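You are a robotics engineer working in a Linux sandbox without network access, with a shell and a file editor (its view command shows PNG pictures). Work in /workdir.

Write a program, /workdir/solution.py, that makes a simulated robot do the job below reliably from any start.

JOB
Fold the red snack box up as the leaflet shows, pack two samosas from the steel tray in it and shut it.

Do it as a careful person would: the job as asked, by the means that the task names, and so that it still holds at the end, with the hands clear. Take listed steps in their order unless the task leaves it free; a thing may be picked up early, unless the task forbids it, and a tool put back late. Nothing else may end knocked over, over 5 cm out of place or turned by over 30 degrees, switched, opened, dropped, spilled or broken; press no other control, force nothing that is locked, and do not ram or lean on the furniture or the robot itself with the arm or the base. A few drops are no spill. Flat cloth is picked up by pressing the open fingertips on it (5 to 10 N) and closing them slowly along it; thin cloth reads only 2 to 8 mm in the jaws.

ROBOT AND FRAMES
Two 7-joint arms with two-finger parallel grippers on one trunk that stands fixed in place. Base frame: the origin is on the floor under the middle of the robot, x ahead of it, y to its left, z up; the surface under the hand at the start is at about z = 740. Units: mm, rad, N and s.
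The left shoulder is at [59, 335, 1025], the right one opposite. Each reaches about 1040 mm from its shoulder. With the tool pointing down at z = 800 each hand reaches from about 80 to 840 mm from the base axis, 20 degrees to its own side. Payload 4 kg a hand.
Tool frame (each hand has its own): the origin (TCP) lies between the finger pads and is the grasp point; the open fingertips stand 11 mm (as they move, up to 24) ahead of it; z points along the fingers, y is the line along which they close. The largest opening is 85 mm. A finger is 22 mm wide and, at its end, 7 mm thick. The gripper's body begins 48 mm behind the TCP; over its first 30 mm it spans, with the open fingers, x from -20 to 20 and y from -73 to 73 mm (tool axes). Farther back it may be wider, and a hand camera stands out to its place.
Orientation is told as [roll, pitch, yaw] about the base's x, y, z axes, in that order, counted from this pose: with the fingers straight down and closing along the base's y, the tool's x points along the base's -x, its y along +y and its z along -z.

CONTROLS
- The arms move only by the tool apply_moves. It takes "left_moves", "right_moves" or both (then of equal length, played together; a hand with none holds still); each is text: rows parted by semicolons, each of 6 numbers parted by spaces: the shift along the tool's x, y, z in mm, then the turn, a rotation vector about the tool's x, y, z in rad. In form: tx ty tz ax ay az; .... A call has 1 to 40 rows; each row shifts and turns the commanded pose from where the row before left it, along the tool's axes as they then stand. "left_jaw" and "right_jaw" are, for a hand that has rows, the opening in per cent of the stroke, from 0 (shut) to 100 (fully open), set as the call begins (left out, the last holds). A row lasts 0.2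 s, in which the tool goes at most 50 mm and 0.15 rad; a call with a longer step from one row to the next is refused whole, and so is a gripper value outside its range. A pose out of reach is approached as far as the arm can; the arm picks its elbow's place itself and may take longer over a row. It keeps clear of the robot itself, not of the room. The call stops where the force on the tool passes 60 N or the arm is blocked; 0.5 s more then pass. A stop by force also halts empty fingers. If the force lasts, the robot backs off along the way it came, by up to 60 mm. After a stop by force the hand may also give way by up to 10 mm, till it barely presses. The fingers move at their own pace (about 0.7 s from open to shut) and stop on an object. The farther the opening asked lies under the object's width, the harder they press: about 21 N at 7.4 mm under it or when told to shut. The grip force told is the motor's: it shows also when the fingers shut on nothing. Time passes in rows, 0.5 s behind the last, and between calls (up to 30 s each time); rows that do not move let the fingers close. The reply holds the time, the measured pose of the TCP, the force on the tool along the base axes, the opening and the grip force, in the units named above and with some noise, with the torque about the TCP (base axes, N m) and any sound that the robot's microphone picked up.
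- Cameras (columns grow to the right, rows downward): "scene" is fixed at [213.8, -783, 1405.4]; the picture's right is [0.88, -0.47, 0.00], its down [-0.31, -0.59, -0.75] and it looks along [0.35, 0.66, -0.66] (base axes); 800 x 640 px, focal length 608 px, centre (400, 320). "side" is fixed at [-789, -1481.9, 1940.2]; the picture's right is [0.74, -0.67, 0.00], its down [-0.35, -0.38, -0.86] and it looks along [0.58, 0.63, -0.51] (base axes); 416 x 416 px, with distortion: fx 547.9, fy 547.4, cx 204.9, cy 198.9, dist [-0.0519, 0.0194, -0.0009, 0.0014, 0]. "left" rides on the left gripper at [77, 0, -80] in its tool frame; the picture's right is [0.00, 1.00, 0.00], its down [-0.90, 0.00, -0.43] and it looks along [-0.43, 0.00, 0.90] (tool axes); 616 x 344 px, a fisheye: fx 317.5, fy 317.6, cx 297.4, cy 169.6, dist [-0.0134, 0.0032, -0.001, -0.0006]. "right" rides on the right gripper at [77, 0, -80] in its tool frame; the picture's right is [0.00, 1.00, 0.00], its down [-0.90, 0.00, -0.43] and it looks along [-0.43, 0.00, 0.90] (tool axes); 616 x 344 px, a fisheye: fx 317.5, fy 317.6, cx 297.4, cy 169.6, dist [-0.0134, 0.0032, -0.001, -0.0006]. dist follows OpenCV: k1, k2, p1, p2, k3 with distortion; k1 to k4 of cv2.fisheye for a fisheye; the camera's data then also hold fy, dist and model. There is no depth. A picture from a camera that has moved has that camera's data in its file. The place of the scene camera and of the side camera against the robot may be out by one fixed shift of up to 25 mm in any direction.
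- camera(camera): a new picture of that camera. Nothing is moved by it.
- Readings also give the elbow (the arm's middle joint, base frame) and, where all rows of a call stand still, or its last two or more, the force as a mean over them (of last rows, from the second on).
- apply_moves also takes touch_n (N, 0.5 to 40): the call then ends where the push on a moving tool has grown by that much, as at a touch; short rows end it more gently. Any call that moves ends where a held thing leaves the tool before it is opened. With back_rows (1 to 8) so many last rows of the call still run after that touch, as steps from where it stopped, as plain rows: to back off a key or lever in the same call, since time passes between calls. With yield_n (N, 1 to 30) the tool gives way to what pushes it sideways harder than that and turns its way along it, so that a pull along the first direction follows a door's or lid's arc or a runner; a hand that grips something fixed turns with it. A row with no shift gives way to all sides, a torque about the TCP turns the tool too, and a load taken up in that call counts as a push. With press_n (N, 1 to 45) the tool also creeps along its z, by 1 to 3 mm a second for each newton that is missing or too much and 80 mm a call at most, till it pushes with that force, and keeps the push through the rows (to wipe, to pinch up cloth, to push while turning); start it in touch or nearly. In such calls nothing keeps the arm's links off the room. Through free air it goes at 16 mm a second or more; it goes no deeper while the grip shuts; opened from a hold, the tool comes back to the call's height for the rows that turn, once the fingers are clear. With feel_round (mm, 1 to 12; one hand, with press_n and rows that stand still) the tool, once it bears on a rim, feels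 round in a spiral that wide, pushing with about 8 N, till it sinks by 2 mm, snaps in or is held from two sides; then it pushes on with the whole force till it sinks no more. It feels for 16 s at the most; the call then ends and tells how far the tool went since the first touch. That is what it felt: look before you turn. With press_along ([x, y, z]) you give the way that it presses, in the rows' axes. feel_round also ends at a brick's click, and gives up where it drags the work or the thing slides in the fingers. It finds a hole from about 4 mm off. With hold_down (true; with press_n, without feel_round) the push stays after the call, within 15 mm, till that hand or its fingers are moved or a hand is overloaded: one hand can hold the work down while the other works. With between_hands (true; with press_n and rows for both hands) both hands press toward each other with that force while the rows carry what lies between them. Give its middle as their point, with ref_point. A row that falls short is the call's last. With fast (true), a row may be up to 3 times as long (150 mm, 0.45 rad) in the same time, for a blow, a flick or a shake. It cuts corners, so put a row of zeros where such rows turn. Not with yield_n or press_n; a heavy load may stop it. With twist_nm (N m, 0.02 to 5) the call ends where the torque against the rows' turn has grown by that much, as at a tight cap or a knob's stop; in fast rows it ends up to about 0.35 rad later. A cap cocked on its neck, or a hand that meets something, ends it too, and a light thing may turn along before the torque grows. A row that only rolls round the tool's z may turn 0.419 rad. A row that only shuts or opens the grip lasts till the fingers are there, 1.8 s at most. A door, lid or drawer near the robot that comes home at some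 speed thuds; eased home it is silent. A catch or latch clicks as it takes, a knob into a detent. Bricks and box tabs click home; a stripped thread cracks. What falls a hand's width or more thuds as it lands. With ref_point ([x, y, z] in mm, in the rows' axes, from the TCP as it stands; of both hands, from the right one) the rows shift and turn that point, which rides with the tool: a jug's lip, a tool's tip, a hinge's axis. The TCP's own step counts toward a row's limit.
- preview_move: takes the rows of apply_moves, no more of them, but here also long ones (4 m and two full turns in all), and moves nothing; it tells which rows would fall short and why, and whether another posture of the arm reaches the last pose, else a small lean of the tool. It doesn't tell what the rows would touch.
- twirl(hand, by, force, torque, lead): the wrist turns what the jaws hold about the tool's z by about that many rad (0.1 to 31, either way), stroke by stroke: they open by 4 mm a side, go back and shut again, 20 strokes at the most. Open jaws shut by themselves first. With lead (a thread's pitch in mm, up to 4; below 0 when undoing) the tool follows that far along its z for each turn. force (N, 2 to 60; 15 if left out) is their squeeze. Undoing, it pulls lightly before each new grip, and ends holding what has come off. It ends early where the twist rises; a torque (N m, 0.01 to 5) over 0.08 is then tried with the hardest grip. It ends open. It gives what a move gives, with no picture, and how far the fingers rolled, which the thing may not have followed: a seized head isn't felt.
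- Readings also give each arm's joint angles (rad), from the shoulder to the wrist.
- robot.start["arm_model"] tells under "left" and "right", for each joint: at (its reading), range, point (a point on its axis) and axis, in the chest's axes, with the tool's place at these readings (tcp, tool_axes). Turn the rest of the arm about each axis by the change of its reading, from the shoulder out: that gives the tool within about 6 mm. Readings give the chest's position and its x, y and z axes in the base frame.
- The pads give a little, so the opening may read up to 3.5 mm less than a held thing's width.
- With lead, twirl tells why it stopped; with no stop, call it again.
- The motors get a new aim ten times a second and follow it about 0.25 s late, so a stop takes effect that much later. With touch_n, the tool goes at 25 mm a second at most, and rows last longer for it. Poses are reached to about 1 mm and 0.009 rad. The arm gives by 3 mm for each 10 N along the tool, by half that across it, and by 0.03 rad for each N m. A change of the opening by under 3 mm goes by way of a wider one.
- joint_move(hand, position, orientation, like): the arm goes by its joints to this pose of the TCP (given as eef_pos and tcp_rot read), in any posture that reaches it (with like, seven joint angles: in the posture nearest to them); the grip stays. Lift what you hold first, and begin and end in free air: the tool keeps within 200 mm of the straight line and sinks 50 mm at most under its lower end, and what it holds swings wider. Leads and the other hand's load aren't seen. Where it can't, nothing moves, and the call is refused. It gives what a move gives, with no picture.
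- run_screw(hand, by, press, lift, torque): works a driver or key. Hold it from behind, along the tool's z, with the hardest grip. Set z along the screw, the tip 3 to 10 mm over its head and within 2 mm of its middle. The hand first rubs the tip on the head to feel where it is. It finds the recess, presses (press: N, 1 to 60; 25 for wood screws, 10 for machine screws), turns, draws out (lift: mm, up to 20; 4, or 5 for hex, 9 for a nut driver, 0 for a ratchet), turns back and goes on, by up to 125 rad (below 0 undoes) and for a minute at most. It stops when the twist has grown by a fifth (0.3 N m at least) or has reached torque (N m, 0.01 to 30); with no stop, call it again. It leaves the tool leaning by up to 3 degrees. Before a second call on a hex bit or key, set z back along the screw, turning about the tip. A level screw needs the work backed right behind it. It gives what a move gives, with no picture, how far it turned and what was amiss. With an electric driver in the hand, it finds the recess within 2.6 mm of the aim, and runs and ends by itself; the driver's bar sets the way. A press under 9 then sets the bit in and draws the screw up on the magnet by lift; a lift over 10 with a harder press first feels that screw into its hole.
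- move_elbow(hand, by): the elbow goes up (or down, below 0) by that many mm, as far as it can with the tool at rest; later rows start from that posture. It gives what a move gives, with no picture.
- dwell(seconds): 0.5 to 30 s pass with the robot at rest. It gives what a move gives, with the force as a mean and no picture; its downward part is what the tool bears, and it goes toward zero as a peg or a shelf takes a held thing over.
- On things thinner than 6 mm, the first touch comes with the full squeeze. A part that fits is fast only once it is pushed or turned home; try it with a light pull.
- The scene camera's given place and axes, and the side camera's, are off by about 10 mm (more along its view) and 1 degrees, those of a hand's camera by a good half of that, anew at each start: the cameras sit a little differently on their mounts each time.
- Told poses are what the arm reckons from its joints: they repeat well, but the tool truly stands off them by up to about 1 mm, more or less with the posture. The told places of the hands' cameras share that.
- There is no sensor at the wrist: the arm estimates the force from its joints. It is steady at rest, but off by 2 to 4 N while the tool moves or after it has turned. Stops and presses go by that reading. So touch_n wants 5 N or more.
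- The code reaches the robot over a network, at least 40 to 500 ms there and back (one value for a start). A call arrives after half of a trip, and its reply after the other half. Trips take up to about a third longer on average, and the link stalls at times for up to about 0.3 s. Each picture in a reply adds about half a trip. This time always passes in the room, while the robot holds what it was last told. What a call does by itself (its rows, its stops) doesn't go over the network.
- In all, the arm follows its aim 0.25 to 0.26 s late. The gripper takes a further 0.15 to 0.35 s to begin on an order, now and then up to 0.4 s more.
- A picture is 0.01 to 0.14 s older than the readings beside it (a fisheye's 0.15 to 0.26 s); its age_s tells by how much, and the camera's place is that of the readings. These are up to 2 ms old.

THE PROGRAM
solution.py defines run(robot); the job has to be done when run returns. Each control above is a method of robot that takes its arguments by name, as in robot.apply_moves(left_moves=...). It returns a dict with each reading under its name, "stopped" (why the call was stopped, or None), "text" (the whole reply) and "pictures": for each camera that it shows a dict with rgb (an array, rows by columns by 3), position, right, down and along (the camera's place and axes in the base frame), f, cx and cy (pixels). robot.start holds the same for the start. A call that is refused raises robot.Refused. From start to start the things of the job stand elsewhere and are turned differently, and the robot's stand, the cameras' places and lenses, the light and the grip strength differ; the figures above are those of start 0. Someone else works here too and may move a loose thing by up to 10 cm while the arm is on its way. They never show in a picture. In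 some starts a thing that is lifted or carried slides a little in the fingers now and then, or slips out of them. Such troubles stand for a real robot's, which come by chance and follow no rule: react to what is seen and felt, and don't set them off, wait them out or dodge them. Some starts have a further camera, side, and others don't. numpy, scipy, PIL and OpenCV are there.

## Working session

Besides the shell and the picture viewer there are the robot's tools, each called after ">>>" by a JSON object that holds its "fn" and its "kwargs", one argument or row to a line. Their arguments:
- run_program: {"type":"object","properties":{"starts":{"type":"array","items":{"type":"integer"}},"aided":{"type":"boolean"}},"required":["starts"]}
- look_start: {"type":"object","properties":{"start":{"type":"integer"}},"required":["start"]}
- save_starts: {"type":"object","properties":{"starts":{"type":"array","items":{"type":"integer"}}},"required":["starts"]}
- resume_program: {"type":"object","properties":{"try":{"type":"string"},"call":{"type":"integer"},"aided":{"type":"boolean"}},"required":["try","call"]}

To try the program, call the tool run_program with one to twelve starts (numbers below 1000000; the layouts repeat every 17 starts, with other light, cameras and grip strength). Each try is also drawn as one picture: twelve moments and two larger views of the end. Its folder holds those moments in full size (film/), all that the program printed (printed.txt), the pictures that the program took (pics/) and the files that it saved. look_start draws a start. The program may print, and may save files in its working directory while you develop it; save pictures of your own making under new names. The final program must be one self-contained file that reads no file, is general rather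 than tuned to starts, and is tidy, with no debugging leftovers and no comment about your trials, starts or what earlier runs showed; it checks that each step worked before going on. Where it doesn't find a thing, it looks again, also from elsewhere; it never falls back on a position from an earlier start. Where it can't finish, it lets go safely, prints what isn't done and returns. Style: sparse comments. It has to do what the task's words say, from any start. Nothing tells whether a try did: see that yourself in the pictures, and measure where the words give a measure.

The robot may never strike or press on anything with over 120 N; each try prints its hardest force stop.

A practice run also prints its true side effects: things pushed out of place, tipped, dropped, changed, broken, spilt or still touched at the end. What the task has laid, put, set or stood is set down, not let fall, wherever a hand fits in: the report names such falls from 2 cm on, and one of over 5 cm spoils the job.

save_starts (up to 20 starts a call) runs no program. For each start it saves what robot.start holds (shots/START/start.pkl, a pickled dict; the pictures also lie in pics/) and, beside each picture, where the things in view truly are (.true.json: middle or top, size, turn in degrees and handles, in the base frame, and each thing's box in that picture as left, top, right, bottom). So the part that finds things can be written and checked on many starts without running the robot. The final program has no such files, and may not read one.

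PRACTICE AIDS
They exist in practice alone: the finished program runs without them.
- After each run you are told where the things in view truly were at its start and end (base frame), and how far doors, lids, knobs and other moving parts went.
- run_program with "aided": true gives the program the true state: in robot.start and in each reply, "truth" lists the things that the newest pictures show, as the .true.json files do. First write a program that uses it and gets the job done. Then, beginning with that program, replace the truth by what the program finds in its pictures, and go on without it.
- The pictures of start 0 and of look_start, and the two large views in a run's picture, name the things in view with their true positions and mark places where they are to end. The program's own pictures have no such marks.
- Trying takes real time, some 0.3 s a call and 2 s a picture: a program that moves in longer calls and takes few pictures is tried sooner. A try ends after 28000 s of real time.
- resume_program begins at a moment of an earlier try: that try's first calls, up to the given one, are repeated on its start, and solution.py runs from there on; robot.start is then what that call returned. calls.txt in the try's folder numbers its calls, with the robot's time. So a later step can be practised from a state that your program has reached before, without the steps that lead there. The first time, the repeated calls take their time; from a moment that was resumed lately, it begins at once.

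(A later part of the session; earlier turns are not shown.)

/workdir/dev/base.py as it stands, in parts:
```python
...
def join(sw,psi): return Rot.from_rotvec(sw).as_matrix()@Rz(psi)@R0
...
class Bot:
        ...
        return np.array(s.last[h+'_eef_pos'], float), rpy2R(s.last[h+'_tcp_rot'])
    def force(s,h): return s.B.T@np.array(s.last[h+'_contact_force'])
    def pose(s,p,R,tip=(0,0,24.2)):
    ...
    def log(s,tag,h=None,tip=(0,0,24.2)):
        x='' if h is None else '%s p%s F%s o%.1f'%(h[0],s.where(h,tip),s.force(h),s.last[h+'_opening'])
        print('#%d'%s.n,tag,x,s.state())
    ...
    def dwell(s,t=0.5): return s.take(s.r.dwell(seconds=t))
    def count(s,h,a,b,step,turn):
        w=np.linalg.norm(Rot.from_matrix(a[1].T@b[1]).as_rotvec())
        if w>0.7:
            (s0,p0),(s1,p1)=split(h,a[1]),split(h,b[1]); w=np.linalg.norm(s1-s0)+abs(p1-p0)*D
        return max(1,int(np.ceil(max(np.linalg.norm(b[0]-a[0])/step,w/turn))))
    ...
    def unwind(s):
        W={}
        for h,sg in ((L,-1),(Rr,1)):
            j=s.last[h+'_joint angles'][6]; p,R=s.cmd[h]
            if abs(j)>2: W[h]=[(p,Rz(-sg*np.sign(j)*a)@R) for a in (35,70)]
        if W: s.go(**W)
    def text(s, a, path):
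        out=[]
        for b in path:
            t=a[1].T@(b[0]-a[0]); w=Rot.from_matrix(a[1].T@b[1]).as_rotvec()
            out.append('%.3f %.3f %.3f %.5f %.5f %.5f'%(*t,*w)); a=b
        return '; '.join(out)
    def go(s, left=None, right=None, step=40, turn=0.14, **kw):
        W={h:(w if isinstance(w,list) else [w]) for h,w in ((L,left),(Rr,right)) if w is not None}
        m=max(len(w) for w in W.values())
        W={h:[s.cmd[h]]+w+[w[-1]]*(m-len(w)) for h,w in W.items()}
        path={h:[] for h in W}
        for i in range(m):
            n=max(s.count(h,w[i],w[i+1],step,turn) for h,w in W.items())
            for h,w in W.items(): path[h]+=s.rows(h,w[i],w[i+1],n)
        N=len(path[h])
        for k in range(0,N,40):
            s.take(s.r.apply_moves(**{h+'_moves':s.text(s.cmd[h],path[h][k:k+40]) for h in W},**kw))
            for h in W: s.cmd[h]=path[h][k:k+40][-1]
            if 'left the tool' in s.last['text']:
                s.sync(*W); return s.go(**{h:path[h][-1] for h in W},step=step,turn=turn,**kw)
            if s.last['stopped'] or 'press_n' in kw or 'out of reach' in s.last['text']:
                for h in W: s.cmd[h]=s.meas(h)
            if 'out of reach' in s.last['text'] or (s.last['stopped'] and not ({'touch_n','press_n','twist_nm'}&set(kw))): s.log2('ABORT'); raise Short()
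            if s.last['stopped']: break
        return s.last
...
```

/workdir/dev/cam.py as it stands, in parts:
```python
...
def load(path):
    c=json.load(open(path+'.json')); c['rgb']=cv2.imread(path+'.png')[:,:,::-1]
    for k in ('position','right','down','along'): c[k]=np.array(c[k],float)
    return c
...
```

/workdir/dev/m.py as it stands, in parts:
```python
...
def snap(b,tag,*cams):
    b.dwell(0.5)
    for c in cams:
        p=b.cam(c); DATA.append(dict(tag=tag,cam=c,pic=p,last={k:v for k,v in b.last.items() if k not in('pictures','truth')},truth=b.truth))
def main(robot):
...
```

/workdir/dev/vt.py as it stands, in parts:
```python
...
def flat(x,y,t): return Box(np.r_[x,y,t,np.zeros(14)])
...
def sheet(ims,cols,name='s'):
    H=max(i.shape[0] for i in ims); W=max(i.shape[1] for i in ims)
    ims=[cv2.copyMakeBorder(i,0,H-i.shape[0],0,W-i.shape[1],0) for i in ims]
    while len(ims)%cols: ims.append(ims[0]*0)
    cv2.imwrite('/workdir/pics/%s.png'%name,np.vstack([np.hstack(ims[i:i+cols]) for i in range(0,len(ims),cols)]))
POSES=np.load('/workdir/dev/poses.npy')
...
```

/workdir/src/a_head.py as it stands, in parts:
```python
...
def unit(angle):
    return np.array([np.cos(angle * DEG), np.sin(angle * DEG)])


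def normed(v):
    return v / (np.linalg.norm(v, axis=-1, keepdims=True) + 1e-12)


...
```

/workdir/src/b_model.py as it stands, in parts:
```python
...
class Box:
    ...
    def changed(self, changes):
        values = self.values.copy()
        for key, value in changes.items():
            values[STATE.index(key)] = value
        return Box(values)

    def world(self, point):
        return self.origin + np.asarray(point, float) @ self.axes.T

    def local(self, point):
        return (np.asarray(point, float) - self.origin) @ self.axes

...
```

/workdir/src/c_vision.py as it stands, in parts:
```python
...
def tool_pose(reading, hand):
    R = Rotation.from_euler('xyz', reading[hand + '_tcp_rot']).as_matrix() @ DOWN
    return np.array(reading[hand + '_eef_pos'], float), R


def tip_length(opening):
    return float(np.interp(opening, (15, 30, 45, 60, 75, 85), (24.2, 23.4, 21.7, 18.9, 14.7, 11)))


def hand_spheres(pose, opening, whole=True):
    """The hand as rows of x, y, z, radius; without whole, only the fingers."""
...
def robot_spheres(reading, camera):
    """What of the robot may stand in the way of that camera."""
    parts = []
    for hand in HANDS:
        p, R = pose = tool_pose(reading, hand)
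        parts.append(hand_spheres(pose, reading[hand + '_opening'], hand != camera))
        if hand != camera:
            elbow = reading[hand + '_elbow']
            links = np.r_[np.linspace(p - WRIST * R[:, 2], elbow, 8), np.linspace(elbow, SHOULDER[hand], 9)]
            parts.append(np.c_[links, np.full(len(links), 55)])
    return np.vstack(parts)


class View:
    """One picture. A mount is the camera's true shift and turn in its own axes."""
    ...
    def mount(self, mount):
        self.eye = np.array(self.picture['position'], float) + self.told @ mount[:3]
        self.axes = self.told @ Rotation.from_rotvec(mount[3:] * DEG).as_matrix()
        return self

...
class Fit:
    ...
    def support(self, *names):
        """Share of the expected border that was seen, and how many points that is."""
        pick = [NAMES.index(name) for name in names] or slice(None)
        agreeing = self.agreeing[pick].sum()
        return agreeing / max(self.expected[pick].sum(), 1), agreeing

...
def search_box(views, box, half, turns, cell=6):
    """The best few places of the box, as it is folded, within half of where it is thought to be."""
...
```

```bash
cd /workdir; cat > src/d_rig.py <<'E'
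# ---------------------------------------------------------------- moving

CLOSED = (0, 0, 24.2)
OPEN = 85.0
NEAREST, FARTHEST = 268, 700
YAW_GAP = {LEFT: -30, RIGHT: 20}


class Blocked(Exception):
    """A move ended early."""


class Slipped(Exception):
    """What the hand carried has left it."""


def attitude(yaw, slant=0, lean=0):
    """Hand turned by yaw, its wrist tipped by slant towards +u and by lean towards +v."""
    return rx(-lean) @ ry(slant) @ rz(yaw)


def pad(side, opening):
    """The end of one finger's pad, in the tool frame."""
    return 0, side * opening / 2, tip_length(opening)


def room(hand, pose):
    """How far the wrist stays inside the arm's reach."""
    distance = np.linalg.norm(pose[0] - WRIST * pose[1][:, 2] - SHOULDER[hand])
    return min(FARTHEST - distance, distance - NEAREST)


def gap(a, b):
    return (np.linalg.norm(a[:, None, :3] - b[:, :3], axis=-1) - a[:, 3:] - b[:, 3]).min()


def posture(hand, pose, swivel=15):
    """Joint angles for a pose, with the elbow up and the wrist unflipped."""
    s = -1 if hand == LEFT else 1
    w = pose[0] - WRIST * pose[1][:, 2] - SHOULDER[hand]
    n, w = min(np.linalg.norm(w), UPPER_ARM + FOREARM - 1), normed(w)
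    lift = np.arccos((UPPER_ARM ** 2 + n * n - FOREARM ** 2) / (2 * UPPER_ARM * n))
    bend = np.arccos((n * n - UPPER_ARM ** 2 - FOREARM ** 2) / (2 * UPPER_ARM * FOREARM)) / DEG
    y = rot(w, swivel * s) @ normed(np.cross((0, 0, 1), w))
    z = np.cos(lift) * w + np.sin(lift) * np.cross(w, y)
    upper = np.c_[np.cross(y, z), y, z]
    shoulder, wrist = (Rotation.from_matrix(m).as_euler('ZYZ', degrees=True)
                       for m in (upper, (upper @ ry(bend)).T @ pose[1] @ rz(180)))
    if abs(wrist[0]) > 90:
        wrist = wrist * (1, -1, 1) + (180, 0, 180)
    return (np.r_[shoulder, bend, wrist] * (s, 1, -s, 1, -s, 1, -s) + 180) % 360 - 180


def tilt_and_yaw(hand, R):
    """The yaw is counted so that turning never crosses the gap of the last joint."""
    axis = np.cross((0, 0, 1), -R[:, 2])
    tilt = normed(axis) * np.arctan2(np.linalg.norm(axis), -R[2, 2])
    rest = Rotation.from_rotvec(-tilt).as_matrix() @ R @ DOWN
    return np.r_[tilt / DEG, (np.arctan2(rest[1, 0], rest[0, 0]) / DEG - YAW_GAP[hand]) % 360 + YAW_GAP[hand]]


def between(hand, a, b, step, turn):
    """Poses from a to b in rows of at most step mm and turn degrees."""
    q0, q1 = tilt_and_yaw(hand, a[1]), tilt_and_yaw(hand, b[1])
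    if abs(q1[3] - q0[3]) > 320:
        q1[3] -= 360 * np.sign(q1[3] - q0[3])
    angle = np.linalg.norm(q1[:3] - q0[:3]) + abs(q1[3] - q0[3])
    n = max(1, int(np.ceil(max(np.linalg.norm(b[0] - a[0]) / step, angle / turn))))
    return [(p, Rotation.from_rotvec(q[:3] * DEG).as_matrix() @ rz(q[3]) @ DOWN)
            for p, q in zip(np.linspace(a[0], b[0], n + 1), np.linspace(q0, q1, n + 1))][1:]


def as_rows(poses):
    return '; '.join('%.3f %.3f %.3f %.5f %.5f %.5f' % (
        *(b[0] - a[0]) @ a[1], *Rotation.from_matrix(a[1].T @ b[1]).as_rotvec()) for a, b in zip(poses, poses[1:]))


class Rig:
    """The two hands, their cameras and what is known of the box."""

    def __init__(self, robot):
        self.robot, self.reading = robot, robot.start
        self.aim = {hand: self.measured(hand) for hand in HANDS}
        self.mounts = {camera: np.zeros(6) for camera in HANDS + ('scene',)}
        self.box = self.fit = self.holder = self.held = None
        self.clicks = 0

    def measured(self, hand):
        return tool_pose(self.reading, hand)

    def opening(self, hand):
        return self.reading[hand + '_opening']

    def force(self, hand):
        return np.array(self.reading[hand + '_contact_force']) @ self.box.axes

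    def tip(self, hand, tip=CLOSED):
        p, R = self.measured(hand)
        return self.box.local(p + R @ tip)

    def at(self, point, turn, tip=CLOSED):
        """The pose that puts the tool's point tip at a point of the box frame."""
        R = self.box.axes @ turn @ DOWN
        return self.box.world(point) - R @ tip, R

    def shifted(self, hand, shift):
        return self.aim[hand][0] + self.box.axes @ shift, self.aim[hand][1]

    def easiest(self, hand, options, poses):
        """The first option whose poses are well within reach, else the one nearest to that."""
        rooms = [min(0, *(room(hand, pose) for pose in poses(option))) for option in options]
        return options[int(np.argmax(rooms))]

    def note(self, reply):
        self.reading = reply
        self.clicks += reply['text'].count('click')

    def sync(self, hand):
        self.aim[hand] = self.measured(hand)

    def wait(self, seconds):
        self.note(self.robot.dwell(seconds=seconds))

    def play(self, paths, **options):
        """Runs the rows of one or both hands; True if a touch ended them."""
        for k in range(0, len(next(iter(paths.values()))), 40):
            chunk = {hand: path[k:k + 40] for hand, path in paths.items()}
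            rows = {hand + '_moves': as_rows([self.aim[hand]] + path) for hand, path in chunk.items()}
            self.note(self.robot.apply_moves(**rows, **options))
            text, stopped = self.reading['text'], self.reading['stopped']
            short = 'out of reach' in text
            for hand, path in chunk.items():
                self.aim[hand] = self.measured(hand) if stopped or short or 'press_n' in options else path[-1]
            if 'left the tool' in text:
                raise Slipped()
            if short or stopped and not {'touch_n', 'press_n'} & set(options):
                raise Blocked(stopped or 'out of reach')
            if stopped:
                return True
        return False

    def move(self, hand, *poses, step=40, turn=8, jaw=None, carrying=False, **options):
        if jaw is not None:
            options[hand + '_jaw'] = float(np.clip(100 * jaw / OPEN, 0, 100))
        path = [self.aim[hand]]
        for pose in poses:
            path += between(hand, path[-1], pose, step, turn)
        try:
            return self.play({hand: path[1:]}, **options)
        except Slipped:
            if carrying:
                raise
            nearest = np.argmin([np.linalg.norm(p - self.aim[hand][0]) for p, _ in path])
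            return self.move(hand, *path[min(nearest + 1, len(path) - 1):], step=step, turn=turn, **options)

    def shift(self, hand, shift, **options):
        return self.move(hand, self.shifted(hand, shift), **options)

    def jaw(self, hand, opening, rows=4, **options):
        self.move(hand, *[self.aim[hand]] * rows, jaw=opening, **options)

    def travel(self, hand, *poses, **options):
        """A move through free air; afterwards the aim is where the hand really is."""
        self.move(hand, *poses, poses[-1], poses[-1], **options)
        self.sync(hand)

    def straighten(self, hand, pose=None):
        """Takes the arm by its joints into its plain posture, if it has strayed from that."""
        target = pose or self.aim[hand]
        plain = posture(hand, target)
        if pose or np.abs(np.array(self.reading[hand + '_joint angles']) / DEG - plain).max() > 50:
            angles = Rotation.from_matrix(target[1] @ DOWN).as_euler('xyz')
            self.note(self.robot.joint_move(hand=hand, position=target[0].tolist(), orientation=angles.tolist(),
                                            like=(plain * DEG).tolist()))
            self.sync(hand)

    def viewpoint(self, hand, point, height, yaw=180, lean=0):
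        def pose(option):
            return self.at((*point, 0), attitude(yaw, option[0], lean + option[1]), (0, 0, height))
        return pose(self.easiest(hand, [(0, 0), (-10, 0), (-10, 8), (-20, 10), (-25, 20)], lambda o: [pose(o)]))

    def home(self, hand):
        """Back to the hand's own end of the box, from where it sees the box."""
        if hand == self.holder:
            self.let_go()
        tall = hand == RIGHT and self.box['back'] > 15
        pose = self.viewpoint(hand, (50, 130 if hand == LEFT else -170), 340 if tall else 200)
        rise = self.box.local(pose[0])[2] - self.box.local(self.aim[hand][0])[2]
        self.travel(hand, self.shifted(hand, (0, 0, np.clip(rise, 0, 200 if tall else 90))), pose)
        self.straighten(hand)

    def hold(self, hand, point, lean, force, preload=(0, 0)):
        """Presses the base on the table with shut fingers, pushing sideways by preload newtons."""
        if self.holder == hand and self.held == (point, lean, force, preload):
            return
        if self.holder:
            self.let_go() if self.holder == hand else self.home(self.holder)
        slant = self.easiest(hand, (0, -10, 10, -20, -30), lambda s: [self.at((*point, 0), attitude(180, s, lean))])
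        turn = attitude(180, slant, lean)
        self.travel(hand, self.at((*point, 90), turn), jaw=0)
        self.move(hand, self.at((*point, 16), turn))
        if not self.shift(hand, (0, 0, -22), step=3, touch_n=5) or self.tip(hand)[2] > 14:
            raise Blocked('no base under the hand')
        self.holder, self.held = hand, (point, lean, force, preload)
        inward = normed((SHOULDER[hand] - self.aim[hand][0]) * (1, 1, 0)) @ self.box.axes
        self.strain = inward * force / 6 + np.r_[preload, 0] / 1.3
        down = self.aim[hand][1].T @ (0, 0, -1)
        self.move(hand, *[self.aim[hand]] * 4, *[self.shifted(hand, self.strain)] * 5,
                  press_n=force, hold_down=True, press_along=down.tolist())

    def let_go(self):
        hand, self.holder = self.holder, None
        self.travel(hand, *[self.shifted(hand, (0, 0, up) - self.strain) for up in (0, 10, 20, 30, 90)])

    def view(self, camera):
        picture = self.robot.camera(camera=camera)['pictures'][camera]
        return View(camera, picture, self.reading).mount(self.mounts[camera])

    def look(self, expected=None, others=()):
        """Measures the box anew. Expected angles are for creases just bent; others are further guesses."""
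        expected = expected or {}
        self.wait(0.5)
        views = [self.view(camera) for camera in self.mounts]
        guess = self.box.changed(expected)
        spread = [10, 10, 4] + [15 if k in expected else 4 if abs(guess[k]) > 3 else 1 for k in STATE[3:]]

        def best(boxes):
            return max((Fit(views, box, spread, self.mounts) for box in boxes), key=Fit.score)

        guesses = [guess] + [guess.changed(other) for other in others]
        fit = best(guesses[:1])
        if others and min(fit.support(name)[0] for name in expected) < 0.6:
            fit = best(guesses)
        if fit.support()[0] < 0.55:
            turns = guess['turn'] + np.arange(-30, 31, 5)
            fit = best([fit.box] + search_box(views, fit.box, np.array((132, 132)), turns))
        self.fit = fit
        if fit.support()[0] < 0.45:
            raise Blocked('the box is not to be seen')
        moved = np.linalg.norm(fit.box.origin - self.box.origin)
        self.box = fit.box
        return moved


E
cat > src/e_steps.py <<'E'
# ---------------------------------------------------------------- folding

def scan(name, angles):
    return [{name: angle} for angle in angles]


def fold_side(rig, s, extra):
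    """Rubs the side's edge up with one pad of the open hand, then bends the side well past upright."""
    name, turn, tip = ('side', s), attitude(90, 3 * s), pad(-s, OPEN)

    def at(u, v, h):
        return rig.at((u * s, v, h), turn, tip)

    def edge(angle):
        return WALL * (unit(angle) - (1, 0))

    def face(angle):
        u, h = (SIDE_U, 1.5) + 39 * unit(angle) + 0.5 * unit(angle + 90)
        return at(u, -30, h)

    rig.hold(LEFT, (-30 * s, 45), 30, 42, (8 * s, 0))
    rig.travel(RIGHT, at(150, -70, 130), at(150, 5, 90), jaw=OPEN)
    if rig.look() > 12:
        raise Blocked('the box has moved')
    if rig.box[name] < 12:
        rig.move(RIGHT, at(150, 5, 8))
        rig.move(RIGHT, at(150, 5, -1.5), at(132.5 - extra, 5, -1.5), step=5)
        rig.move(RIGHT, *[at(132.5 - extra + u, 5, h) for u, h in map(edge, range(4, 41, 4))])
        rig.move(RIGHT, at(150, 5, 25), step=10)
    else:
        rig.move(RIGHT, at(152, 5, 25))
    rig.move(RIGHT, at(152, -30, 3), step=10)
    over = 147 + extra
    rig.move(RIGHT, *[at(140.5 + u, -30, max(3, h - 11)) for u, h in map(edge, range(15, 76, 6))],
             *map(face, np.linspace(82, over, 9)))
    rig.wait(6)
    rig.move(RIGHT, *map(face, np.linspace(over - 12, 72, 6)))
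    rig.shift(RIGHT, (0, -20, 70))
    rig.home(RIGHT)
    rig.look({name: 82}, scan(name, (0, 20, 40, 60, 105)))


def fold_ear(rig, s, e, extra):
    """Sweeps an ear inwards with the shut fingers."""
    name = 'ear', s, e
    hand, yaw, over = (LEFT, 250, 135 + extra) if e > 0 else (RIGHT, 100 - 10 * s, 155 + extra / 2)
    if e > 0:
        rig.hold(RIGHT, (0, -50), -30, 35)
    else:
        rig.hold(LEFT, (0, 55), 30, 30)

    def at(slant, angle, h=10, clear=0):
        turn = attitude(yaw, slant, 10 * e)
        along, out = np.r_[unit(90 + angle) * (s, e), 0], np.r_[unit(angle) * (s, e), 0]
        finger = np.abs(out @ turn[:, :2]) @ (11, 7)
        return rig.at(((SIDE_U + 1.5) * s, EAR_V * e, h) + 40 * along + (1.5 + finger + clear) * out, turn)

    slant = rig.easiest(hand, (0, -10, 10, -20), lambda k: [at(k, 0), at(k, over)])
    rig.travel(hand, at(slant, 0, 110, 24), jaw=0)
    if rig.look() > 12:
        raise Blocked('the box has moved')
    rig.move(hand, at(slant, 0, 10, 24), at(slant, 0, 10, 8), *[at(slant, a) for a in np.linspace(5, over, 16)], step=20)
    rig.wait(5)
    rig.move(hand, *[at(slant, a) for a in np.linspace(over - 15, 60, 5)], at(slant, 60, 100), step=20)
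    rig.home(hand)
    rig.look({name: 80 if e > 0 else 90}, scan(name, (0, 20, 40, 60, 110)))


def inner_point(front, top, inner, r):
    """v and h of the inner wall's red face, r from its crease."""
    return ((END_V, 1.5) + WALL * unit(front) + TOP * unit(front + top)
            + r * unit(front + top + inner) + 1.5 * unit(front + top + inner - 90))


def fold_front(rig, extra):
    """Rubs the front edge up, raises the front wall and rolls its two strips over the ears."""
    def at(point, lean, slant=0):
        return rig.at((0, *point), attitude(180, slant, lean), (0, 7, 24.2))

    rig.hold(RIGHT, (0, -50), -30, 35)
    rig.travel(LEFT, at((203, 100), -3), jaw=0)
    if rig.look() > 12:
        raise Blocked('the box has moved')
    slant = rig.easiest(LEFT, (0, -10, -20, -30), lambda k: [at((200, 12), 25, k), at((54, 50), 0, k)])
    rig.move(LEFT, at((203, 8), -3))
    if inner_point(rig.box['front'], rig.box['top'], rig.box['inner'], 48)[1] < 14:
        rig.move(LEFT, at((203, -1.5), -3), at((187 - extra, -1.5), -3), step=5)
        rig.move(LEFT, *[at((v - extra, h), -3) for v, h in ((187, 8), (184, 18), (177, 31), (167, 44))], step=5)
        rig.wait(3)
    rig.move(LEFT, at((203, 30), 0), at((200, 12), 25, slant), at((185, 12), 25, slant), step=10)
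    path = [inner_point(a, 21, 9, 48) - 15 * unit(65) for a in (10, 20, 30)]
    path += [inner_point(a, 22, 9, 34) for a in range(45, 90, 11)]
    rig.move(LEFT, *[at(point, 25, slant) for point in path], step=5)
    path = []
    for a in range(45, 121, 15):
        top = np.interp(a, (30, 60, 120), (22, 30, 34))
        point = inner_point(89, top, a - top, 34) - (0, np.interp(a, (60, 120), (0, 3)))
        path.append(at(point, np.interp(a, (30, 90), (25, 0)), slant))
    rig.move(LEFT, *path, step=2)
    rig.wait(5)
    rig.move(LEFT, *[at(point, 0, slant) for point in ((52, 60), (65, 90), (100, 115), (160, 125))], step=15)
    rig.home(LEFT)
    rig.look({'front': 50, 'top': 27, 'inner': 38},
             [dict(front=f, top=t, inner=i) for f in (0, 30, 70) for t, i in ((0, 0), (20, 5), (35, 50))])


def lock_front(rig, extra):
    """Pinches the inner wall against the front wall and presses the wall's top till the tabs click."""
    def at(point, opening, lean, slant):
        return rig.at((0, *point), attitude(180, slant, lean), pad(-1, opening))

    rig.hold(RIGHT, (0, -50), -30, 35)
    slant = rig.easiest(LEFT, (0, -10, -20, -30), lambda k: [at((150, 28), OPEN, 45, k), at((90, 17), 9, 0, k)])
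    rig.travel(LEFT, at((180, 90), OPEN, 45, slant), jaw=OPEN)
    rig.move(LEFT, at((150, 28), OPEN, 45, slant))
    rig.move(LEFT, *[at(point, OPEN, 45, slant) for point in ((125, 27), (110, 30), (94, 31))], step=6)
    for a in (70, 85, 100, 112, 124, 136, 148, 160, 170):
        top = np.interp(a, (70, 120, 170), (22, 25, 45))
        outer = np.array((93.5, np.interp(a, (70, 110, 170), (31, 28, 18))))
        v, h = inner_point(89, top, a - top, 36) - outer
        opening = np.hypot(v, h)
        rig.move(LEFT, *[at(outer, opening, np.arctan2(h, -v) / DEG, slant)] * 2, jaw=opening, step=4)
    rig.move(LEFT, *[rig.at((0, EAR_V, 17), attitude(180, slant))] * 4, jaw=0)
    rig.let_go()
    turn = rig.easiest(RIGHT, [attitude(90, *tilt) for tilt in ((-20, -20), (-20, -10), (-20, 0), (-20, 15))],
                       lambda k: [rig.at((-75, 85, 54), k)])
    rig.move(RIGHT, rig.at((-75, 50, 100), turn), rig.at((-75, 85, 70), turn))
    rig.shift(RIGHT, (0, -3, -32 - extra), step=2)
    rig.clicks = 0
    for opening in (13.5, 0, 13, 0, 13):
        rig.jaw(LEFT, opening, 5)
        if opening and rig.clicks >= 2:
            break
    rig.shift(RIGHT, (-10, -20, 70))
    rig.home(RIGHT)
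    rig.jaw(LEFT, 40, 3)
    rig.home(LEFT)
    upright = {name: 90 for name in (('side', 1), ('side', -1), ('ear', 1, 1), ('ear', -1, 1))}
    rig.box = rig.box.changed(upright)
    rig.look({'front': 90, 'top': 85, 'inner': 94},
             [dict(front=f, top=t, inner=i) for f in (50, 70) for t, i in ((27, 38), (35, 70))])


def fold_back(rig, extra):
    """Tips the box to get a finger under the lid, swings the lid up and bends the back wall at its top."""
    def at(point, slant):
        return rig.at((0, *point), attitude(90, slant, -35), (-11, 0, 24.2))

    def on_lid(back, rise, r):
        return (-END_V, -1.5) + WALL * unit(180 - back) + r * unit(180 - rise)

    def on_wall(back, r=43):
        return (-END_V, 1.5) + r * unit(180 - back) + 1.5 * unit(270 - back)

    slant = rig.easiest(RIGHT, (0, 10, -10, 20, -20, -30), lambda k: [at((-375, 18), k), at((-100, 30), k)])
    if rig.box['back'] + rig.box['lid'] < 20:
        grip_slant = rig.easiest(LEFT, (0, -10, -20), lambda k: [rig.at((0, EAR_V, 22), attitude(180, k, -9))])

        def tipped(angle, h=22):
            return rig.at((0, 93, 0) + rx(-angle) @ (0, EAR_V - 93, h), attitude(180, grip_slant, angle))

        rig.travel(LEFT, tipped(0, 90), jaw=40)
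        rig.travel(RIGHT, at((-375, 90), slant), jaw=0)
        rig.move(LEFT, tipped(0))
        rig.jaw(LEFT, 3.4)
        rig.move(LEFT, *map(tipped, (3, 6, 9 + extra / 2)))
        rig.move(RIGHT, at((-375, 18), slant), at((-334, 18), slant), step=20)
        rig.move(LEFT, *map(tipped, (6, 3, 0)))
        rig.jaw(LEFT, 34, 3)
        rig.shift(LEFT, (0, 0, 70))
        rig.hold(LEFT, (0, -15), 25, 35)
        rig.move(RIGHT, *[at(on_lid(8, rise, 193), slant) for rise in (15, 30, 45, 60, 70, 80)])
        rig.move(RIGHT, at(on_lid(8, 80, 30), slant), at(on_lid(8, 82, 14), slant))
    else:
        rig.hold(LEFT, (0, -15), 25, 35)
        rig.travel(RIGHT, at((-380, 280), slant), at((-380, 30), slant), at(on_lid(8, 20, 30), slant), jaw=0)
    rig.move(RIGHT, *[at(on_lid(back, 90, 14), slant) for back in (15, 25, 35, 45)],
             *[at(point, slant) for point in (on_wall(55, 55), on_wall(65, 45), on_wall(80), on_wall(95))], step=20)
    rig.wait(5)
    rig.move(RIGHT, *[at(on_wall(back), slant) for back in (75, 60, 45, 35)], at((-260, 50), slant))
    rig.move(RIGHT, at((-300, 200), slant), rig.at((50, -280, 320), attitude(140, 0, -15)))
    rig.box = rig.box.changed({'back': 44})
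    rig.home(RIGHT)
    rig.look({'back': 44, 'lid': 32}, [dict(back=b, lid=k) for b in (0, 20, 35, 55) for k in (0, 20, 35, 50)])


def on_lid(rig, point, turn, tip=CLOSED, back=0):
    """A pose in the lid's frame: u across, f out of its grey face, s up from its crease."""
    wall, lid = rig.box['back'] - back / 2, rig.box['lid'] - back / 2
    frame = rx(90 - wall - lid)
    crease = np.r_[0, (-END_V, 1.5) + WALL * unit(180 - wall)]
    return rig.at(crease + frame @ point, frame @ turn, tip)


def roll_wing(rig, s, extra):
    """Grips a wing from above and turns it inwards."""
    def grip(slant, angle, height=134):
        spin = rz(angle * s)
        return on_lid(rig, (WING_U * s, 0, height) + spin @ (31 * s, 0, 0), spin @ attitude(180, slant * s))

    name = 'wing', s
    rig.hold(LEFT, (0, -55), 20, 42)
    slant = rig.easiest(RIGHT, (14, 11, 8), lambda k: [grip(k, 0), grip(k, 118)])
    rig.look()
    start = max(rig.box[name], 0)
    rig.travel(RIGHT, grip(slant, start, 290), grip(slant, start, 250), jaw=50)
    rig.move(RIGHT, grip(slant, start))
    rig.jaw(RIGHT, 0)
    rig.move(RIGHT, *[grip(slant, a) for a in np.linspace(start, 118, 12)[1:]], turn=6)
    rig.wait(5)
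    rig.move(RIGHT, *[grip(slant, a) for a in np.linspace(118, 70, 5)])
    rig.jaw(RIGHT, 32, 3)
    rig.move(RIGHT, grip(slant, 70, 280))
    rig.home(RIGHT)
    rig.look({name: 68}, scan(name, (0, 20, 45, 90)))


def pinch_wing(rig, s, extra):
    """Takes wing and lid between the fingers and presses the wing flat, so that it stays bent."""
    def fork(u, opening, front, height=140):
        middle = front - opening / 2
        return on_lid(rig, (u * s, middle, height), attitude(180, 0, -0.6 * middle), (0, 0, 23.5))

    name = 'wing', s
    rig.hold(LEFT, (0, -55), 20, 42)
    rig.travel(RIGHT, fork(135, 42, 30, 280), jaw=42)
    rig.move(RIGHT, fork(135, 42, 30))
    rig.move(RIGHT, fork(78 - extra, 42, 30), step=6)
    rig.move(RIGHT, *[fork(78 - extra, *jaws) for jaws in ((42, 30), (30, 24), (20, 17), (9, 8))], jaw=9)
    rig.wait(5)
    rig.move(RIGHT, *[fork(80, 42, 30)] * 3, jaw=42)
    rig.move(RIGHT, fork(135, 42, 30), fork(135, 42, 30, 280), step=15)
    rig.home(RIGHT)
    rig.look({name: 99}, scan(name, (68, 85, 115)))


def roll_flap(rig, extra):
    """Grips the flap and bends it forward while drawing the lid back, out of the other arm's way."""
    def grip(share, angle, height=9):
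        spin = rx(-angle)
        return on_lid(rig, (20, 0, LID) + spin @ (0, 0, height), spin @ attitude(180, -10), back=34 * share)

    rig.hold(LEFT, (0, 5), 25, 25)
    rig.look()
    start, over = max(rig.box['flap'], 0), 95 + extra
    rig.travel(RIGHT, grip(0, start, 90), jaw=50)
    rig.move(RIGHT, grip(0, start))
    rig.jaw(RIGHT, 0)
    rig.move(RIGHT, *[grip(k, start + k * (over - start)) for k in np.linspace(0, 1, 10)[1:]], turn=6)
    rig.wait(4)
    rig.move(RIGHT, *[grip(*pair) for pair in ((1, 80), (1, 68), (1, 56), (0.7, 56), (0.4, 56), (0.2, 56))])
    rig.jaw(RIGHT, 42, 3)
    rig.move(RIGHT, grip(0.2, 56, 90))
    rig.home(RIGHT)
    rig.home(LEFT)
    rig.look({'flap': 53, 'back': 37, 'lid': 29}, scan('flap', (0, 25, 75)))


def lid_point(back, lid, s, clear=0, flap=0, d=0):
    """v and h of the red face, s along the lid and d along its flap."""
    slope = 180 - back - lid
    return ((-END_V, 1.5) + WALL * unit(180 - back) + s * unit(slope) + d * unit(slope - flap)
            + (1.5 + clear) * unit(slope - flap + 90))


def shut_lid(rig, extra):
    """The right hand lowers the lid; the left tucks the flap in behind the front wall and presses the lid home."""
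    def behind(point, slant):
        return rig.at((0, *point), attitude(90, slant, -35), (-11, 0, 24.2))

    def ahead(point, lean, tip):
        return rig.at((0, *point), attitude(180, left_slant, lean), tip)

    def on_flap(lid, flap, d, clear=0, inward=0):
        return ahead(lid_point(86, lid, LID, clear, flap, d) - (inward, 0), 32, pad(-1, 33))

    left_slant = rig.easiest(LEFT, (0, -10, -20), lambda k: [
        rig.at((0, v, 30), attitude(180, k, lean)) for v, lean in ((120, 45), (65, 8))])
    slant = rig.easiest(RIGHT, (0, 10, 20, -10), lambda k: [behind((-95, 40), k), behind((-220, 130), k)])
    back, lid = rig.box['back'], rig.box['lid']
    rig.move(LEFT, *[ahead(point, 45, (0, 7, 24.2)) for point in ((120, 100), (110, 30), (93.5, 30))], step=20, jaw=0)
    rig.travel(RIGHT, rig.at((0, -280, 310), attitude(90, slant, -35)), behind(lid_point(back, lid, 100, 35), slant), jaw=0)
    rig.move(RIGHT, *[behind(lid_point(*angles, 100), slant) for angles in (
        (back, lid), (55, 32), (70, 36), (85, 40), (91, 47), (91, 57))], step=8)
    rig.shift(LEFT, (0, 40, 10))
    rig.travel(LEFT, ahead((160, 170), 32, pad(-1, 33)), jaw=33)
    rig.look({'back': 85, 'lid': 64})
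    rig.move(LEFT, on_flap(64, 53, 24, 25), on_flap(64, 53, 24), on_flap(67, 54, 24), step=15)
    rig.move(RIGHT, *[behind(point, slant) for point in ((-30, 130), (-125, 90), (-115, 40), (-95, 40))], step=20)
    rig.move(LEFT, *[on_flap(*angles, 0, 2) for angles in (
        (67, 75, 24), (69, 95, 23), (74, 102, 22), (79, 100, 22), (84, 96, 22))], step=3)
    v, h = rig.tip(LEFT, pad(1, 33))[1:] - (0, 1)
    rig.move(LEFT, *[ahead((v, h), 32 - 6 * k, pad(1, 33 + 7 * k)) for k in range(1, 5)], jaw=61)
    rig.move(LEFT, ahead((v + 1, 49 - extra), 8, pad(1, 61)), step=2)
    rig.wait(6)
    rig.shift(LEFT, (0, 0, 15), step=3)
    rig.shift(RIGHT, (0, -60, 60))
    rig.box = rig.box.changed({'back': 0})
    rig.home(LEFT)
    rig.home(RIGHT)
    rig.look({'back': 88, 'lid': 92, 'flap': 87}, [dict(back=b, lid=k, flap=55) for b in (50, 70, 85) for k in (40, 60, 80)])


E
```

```text
(no output)
```

```bash
cd /workdir; cat > dev/dry.py <<'E'
exec(open('/workdir/dev/vt.py').read())
exec(open('/workdir/src/d_rig.py').read()); exec(open('/workdir/src/e_steps.py').read())
class Dry(Rig):
    def __init__(s,x,y,t):
        s.box=flat(x,y,t); s.holder=s.held=None; s.clicks=0; s.log=[]; s.tag='home'; s.o={LEFT:85,RIGHT:85}
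        s.aim={h:s.viewpoint(h,(50,130 if h==LEFT else -170),200) for h in HANDS}
    def measured(s,h): return s.aim[h]
    def wait(s,t): pass
    def straighten(s,*a): pass
    def look(s,e=None,o=()): s.box=s.box.changed(e or {}); return 0
    def play(s,paths,**o):
        s.clicks=2
        for h,path in paths.items():
            if h+'_jaw' in o: s.o[h]=o[h+'_jaw']*.85
            if 'touch_n' in o: path=[p for p in path if s.box.local(p[0]+24.2*p[1][:,2])[2]>4]
            oth=LEFT if h==RIGHT else RIGHT
            B=hand_spheres(s.aim[oth],s.o[oth]) if s.full else None
            for p in path:
                s.log.append((s.tag,h,room(h,p),gap(hand_spheres(p,s.o[h]),B) if s.full else 0,posture(h,p) if s.full else None,s.box.local(p[0]+24.2*p[1][:,2])))
            s.aim[h]=path[-1]
        return 'touch_n' in o
STEPS=[(fold_side,-1),(fold_side,1),(fold_ear,1,-1),(fold_ear,-1,-1),(fold_ear,1,1),(fold_ear,-1,1),(fold_front,),(lock_front,),(fold_back,),(roll_wing,1),(roll_wing,-1),(pinch_wing,-1),(pinch_wing,1),(roll_flap,),(shut_lid,)]
def dry(x,y,t,full=True):
    r=Dry(x,y,t); r.full=full
    for f,*a in STEPS:
        r.tag=f.__name__+''.join('+' if k>0 else '-' for k in a); f(r,*a,0)
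    return r
def worst(r,n=3):
    W={}
    for tag,h,rm,*_ in r.log: W[tag+h[0].upper()]=min(W.get(tag+h[0].upper(),999),rm)
    return ' '.join('%s %d'%(k,v) for k,v in sorted(W.items(),key=lambda k:k[1])[:n] if v<0)
E
cat > /tmp/p.py <<'E'
exec(open('/workdir/dev/dry.py').read())
r=dry(411,-46,2)
for tag in dict.fromkeys(l[0] for l in r.log):
    for h in HANDS:
        Ls=[l for l in r.log if l[0]==tag and l[1]==h]
        if not Ls: continue
        g=min(Ls,key=lambda l:l[3]); Q=np.array([l[4] for l in Ls])
        print(tag,h[0],'room %d gap %d at'%(min(l[2] for l in Ls),g[3]),g[5].round(),'j6 %d..%d j5 %d j7 %d'%(Q[:,5].min(),Q[:,5].max(),np.abs(Q[:,4]).max(),np.abs(Q[:,6]).max()))
for s in range(17): print(s,POSES[s].round(),worst(dry(*POSES[s],False),4))
E
time python3 /tmp/p.py
```

```text
fold_side- l room 127 gap 144 at [30. 45. 90.] j6 13..52 j5 61 j7 42
fold_side- r room 70 gap 28 at [-78.   5.  21.] j6 22..59 j5 50 j7 179
fold_side+ l room 85 gap 142 at [30. 45. 95.] j6 -11..24 j5 89 j7 118
fold_side+ r room 127 gap 18 at [ 89.   5. -12.] j6 40..67 j5 20 j7 139
fold_ear+- l room 86 gap 157 at [-30.  45.  95.] j6 -11..20 j5 87 j7 114
fold_ear+- r room 168 gap 89 at [ 70. -57.  10.] j6 28..59 j5 15 j7 120
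fold_ear-- r room -19 gap 85 at [-68. -58.  10.] j6 6..59 j5 63 j7 157
fold_ear++ l room 108 gap 86 at [61. 69. 10.] j6 12..62 j5 73 j7 114
fold_ear++ r room 91 gap 130 at [ -0. -50.  90.] j6 17..51 j5 56 j7 46
fold_ear-+ l room 23 gap 90 at [-60.  70.  10.] j6 9..62 j5 54 j7 170
fold_front l room 73 gap 46 at [-0. 65. 40.] j6 14..62 j5 42 j7 63
lock_front l room 72 gap 3 at [ 0. 88. 17.] j6 -31..62 j5 89 j7 106
lock_front r room 27 gap -6 at [-75.  85.  68.] j6 -24..59 j5 89 j7 177
fold_back l room 153 gap 148 at [ 0. 88. 90.] j6 11..57 j5 26 j7 63
fold_back r room 94 gap 68 at [  0. -98.  38.] j6 27..83 j5 48 j7 65
roll_wing+ l room 159 gap 117 at [ -0. -55.  90.] j6 11..30 j5 24 j7 47
roll_wing+ r room 37 gap 40 at [  79. -132.  172.] j6 52..104 j5 18 j7 82
roll_wing- r room 11 gap 97 at [ -78. -133.  172.] j6 34..83 j5 11 j7 147
pinch_wing- r room 35 gap 103 at [ -78. -152.  173.] j6 43..83 j5 11 j7 25
pinch_wing+ r room 94 gap 96 at [  78. -152.  173.] j6 53..83 j5 11 j7 25
roll_flap l room 143 gap 103 at [ -0. -55.  95.] j6 10..62 j5 30 j7 47
roll_flap r room 109 gap 92 at [  20. -257.  145.] j6 44..99 j5 55 j7 75
shut_lid l room 70 gap 60 at [ -0.  66. 127.] j6 -29..62 j5 89 j7 98
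shut_lid r room 94 gap 66 at [ -0. -27. 111.] j6 27..83 j5 48 j7 67
0 [ 447. -165.   -8.] 
1 [ 423. -137.   35.] roll_wing+R -62 pinch_wing+R -30 shut_lidR -24 lock_frontL -23
2 [411. -70.  18.] shut_lidL -29 lock_frontL -23 roll_wing+R -22 fold_frontL -14
3 [ 495. -103.  -12.] 
4 [457. -39. -13.] 
5 [ 408. -256.  -15.] fold_side-R -33 fold_ear--R -19 lock_frontR -7 roll_wing-R -6
6 [ 481. -151.  -19.] fold_ear++L -17
7 [432. -73. -28.] pinch_wing-R -11 fold_ear--R -10 roll_wing-R -7
8 [ 480. -325.  -12.] roll_wing+R -27 roll_flapL -9 roll_wing+L -6 fold_backL -3
9 [ 591. -158.   22.] roll_wing+R -166 pinch_wing+R -140 fold_backR -111 shut_lidR -67
10 [ 538. -154.  -39.] fold_ear++L -15 roll_flapL -5 fold_backR -3 fold_frontL -1
11 [ 384. -157.   15.] fold_side-R -27 fold_ear--R -13 shut_lidL -10 lock_frontL -4
12 [ 404. -208.   -2.] fold_side-R -27 lock_frontR -4
13 [329. -44.   2.] fold_ear--R -39 roll_wing-R -35 pinch_wing-R -18 lock_frontR -16
14 [411. -46.   2.] fold_ear--R -19
15 [ 436. -215.  -11.] lock_frontR 0
16 [ 426. -112.   16.] roll_wing+R -24
real	0m3.289s
user	0m3.367s
sys	0m0.040s
```

```bash
cd /workdir; cat > /tmp/p.py <<'E'
exec(open('/workdir/dev/dry.py').read())
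for t in (-15,-5,5,15):
    print('theta',t)
    for y in (-40,-120,-200,-280):
        print(y,' | '.join('%d: %s'%(x,(lambda r:worst(r,1) or 'ok')(dry(x,y,t,False))) for x in (400,430,460,490,520)))
E
time python3 /tmp/p.py
```

```text
theta -15
-40 400: roll_wing-R -14 | 430: ok | 460: ok | 490: ok | 520: ok
-120 400: fold_ear--R -38 | 430: roll_wing-R -19 | 460: roll_wing-R 0 | 490: fold_ear--R -1 | 520: fold_ear++L -23
-200 400: fold_ear--R -41 | 430: roll_wing-R -13 | 460: fold_ear++L -10 | 490: fold_ear++L -35 | 520: roll_wing+R -5
-280 400: fold_side-R -47 | 430: fold_ear++L -34 | 460: fold_ear--R -20 | 490: fold_ear++L -27 | 520: roll_wing+R -31
theta -5
-40 400: roll_wing-R -8 | 430: fold_ear--R -13 | 460: ok | 490: roll_wing+R 0 | 520: roll_wing+R -26
-120 400: roll_wing-R -16 | 430: ok | 460: fold_ear--R -9 | 490: roll_wing+R -5 | 520: roll_wing+R -31
-200 400: fold_side-R -25 | 430: ok | 460: fold_ear--R -8 | 490: roll_wing+R -19 | 520: roll_wing+R -44
-280 400: fold_side-R -50 | 430: fold_side-R -21 | 460: fold_ear++L -18 | 490: roll_wing+R -41 | 520: roll_wing+R -53
theta 5
-40 400: fold_ear--R -20 | 430: ok | 460: roll_wing+R -17 | 490: roll_wing+R -43 | 520: roll_wing+R -56
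-120 400: ok | 430: fold_ear--R -9 | 460: roll_wing+R -17 | 490: roll_wing+R -44 | 520: roll_wing+R -57
-200 400: fold_side-R -30 | 430: fold_side-R -2 | 460: roll_wing+R -27 | 490: roll_wing+R -53 | 520: roll_wing+R -53
-280 400: fold_side-R -47 | 430: roll_wing+R -20 | 460: roll_wing+R -45 | 490: roll_wing+R -58 | 520: roll_wing+R -71
theta 15
-40 400: shut_lidL -24 | 430: roll_wing+R -30 | 460: roll_wing+R -56 | 490: roll_wing+R -55 | 520: roll_wing+R -82
-120 400: shut_lidL -8 | 430: roll_wing+R -25 | 460: roll_wing+R -52 | 490: roll_wing+R -53 | 520: roll_wing+R -79
-200 400: fold_side-R -28 | 430: roll_wing+R -30 | 460: roll_wing+R -57 | 490: roll_wing+R -58 | 520: roll_wing+R -85
-280 400: lock_frontR -64 | 430: lock_frontR -45 | 460: roll_wing+R -69 | 490: roll_wing+R -72 | 520: roll_wing+R -98
real	0m11.260s
user	0m11.434s
sys	0m0.028s
```

```bash
cd /workdir
cat > /tmp/p.py <<'E'
exec(open('/workdir/dev/vt.py').read())
ims=[]
for s in range(17):
    st=pickle.load(open('/workdir/shots/%d/start.pkl'%s,'rb')); out=''
    for c in ('scene','left','right'):
        v=View(c,st['pictures'][c],st)
        wood=(v.warmth>0.4)&(v.redness<0.5)&(v.yellowness>0.2)&(v.yellowness<0.8)
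        T=json.load(open('/workdir/shots/%d/pics/000_%s.true.json'%(s,c)))['things']
        ys=[]
        for t in T:
            if t['name']=='samosa':
                x0,y0,x1,y1=t['box']; y=v.yellowness[max(y0,0):y1,max(x0,0):x1].ravel(); ys+=list(y[y>0.4])
                if c=='left' and len(ims)<12 and y1-y0>25 and y0>20 and x0>20:
                    a=st['pictures'][c]['rgb'][y0-15:y0+65,x0-15:x0+75,::-1]; m=np.clip((v.yellowness[y0-15:y0+65,x0-15:x0+75]-.3)*255,0,255).astype(np.uint8)
                    ims.append(cv2.resize(np.vstack([a,np.dstack([m]*3)]),None,fx=2,fy=2))
        out+=' %s wood y%s r%.2f sam%s |'%(c[0],np.percentile(v.yellowness[wood],[2,50,99]),np.median(v.redness[wood]),np.percentile(ys,[15,50]) if ys else '')
    if s%2==0: print(s,out)
sheet(ims,6)
E
python3 /tmp/p.py
```

```text
0  s wood y[0.27 0.33 0.68] r0.22 sam[0.51 0.65] | l wood y[0.24 0.32 0.53] r0.21 sam[0.46 0.51] | r wood y[0.27 0.34 0.7 ] r0.23 sam[0.49 0.6 ] |
2  s wood y[0.29 0.36 0.74] r0.25 sam[0.55 0.68] | l wood y[0.28 0.36 0.59] r0.24 sam[0.54 0.59] | r wood y[0.25 0.41 0.77] r0.31 sam[0.52 0.71] |
4  s wood y[0.25 0.33 0.53] r0.18 sam[0.41 0.43] | l wood y[0.24 0.31 0.42] r0.20 sam[0.41 0.43] | r wood y[0.26 0.33 0.67] r0.19 sam[0.5  0.59] |
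6  s wood y[0.27 0.34 0.59] r0.23 sam[0.47 0.51] | l wood y[0.28 0.35 0.56] r0.21 sam[0.5  0.56] | r wood y[0.28 0.37 0.75] r0.25 sam[0.51 0.65] |
8  s wood y[0.26 0.29 0.78] r0.16 sam[0.49 0.58] | l wood y[0.26 0.3  0.47] r0.15 sam[0.42 0.44] | r wood y[0.26 0.32 0.74] r0.18 sam[0.52 0.61] |
10  s wood y[0.22 0.27 0.76] r0.20 sam[0.44 0.52] | l wood y[0.26 0.29 0.41] r0.15 sam[0.41 0.42] | r wood y[0.23 0.3  0.72] r0.22 sam[0.43 0.47] |
12  s wood y[0.28 0.34 0.61] r0.22 sam[0.55 0.59] | l wood y[0.27 0.33 0.4 ] r0.19 sam[0.45 0.51] | r wood y[0.29 0.35 0.74] r0.17 sam[0.5  0.61] |
14  s wood y[0.28 0.35 0.69] r0.21 sam[0.51 0.63] | l wood y[0.26 0.35 0.59] r0.21 sam[0.49 0.56] | r wood y[0.3  0.39 0.74] r0.23 sam[0.51 0.61] |
16  s wood y[0.23 0.27 0.71] r0.18 sam[0.44 0.47] | l wood y[0.23 0.3  0.5 ] r0.24 sam[0.45 0.49] | r wood y[0.26 0.32 0.76] r0.18 sam[0.51 0.62] |
```

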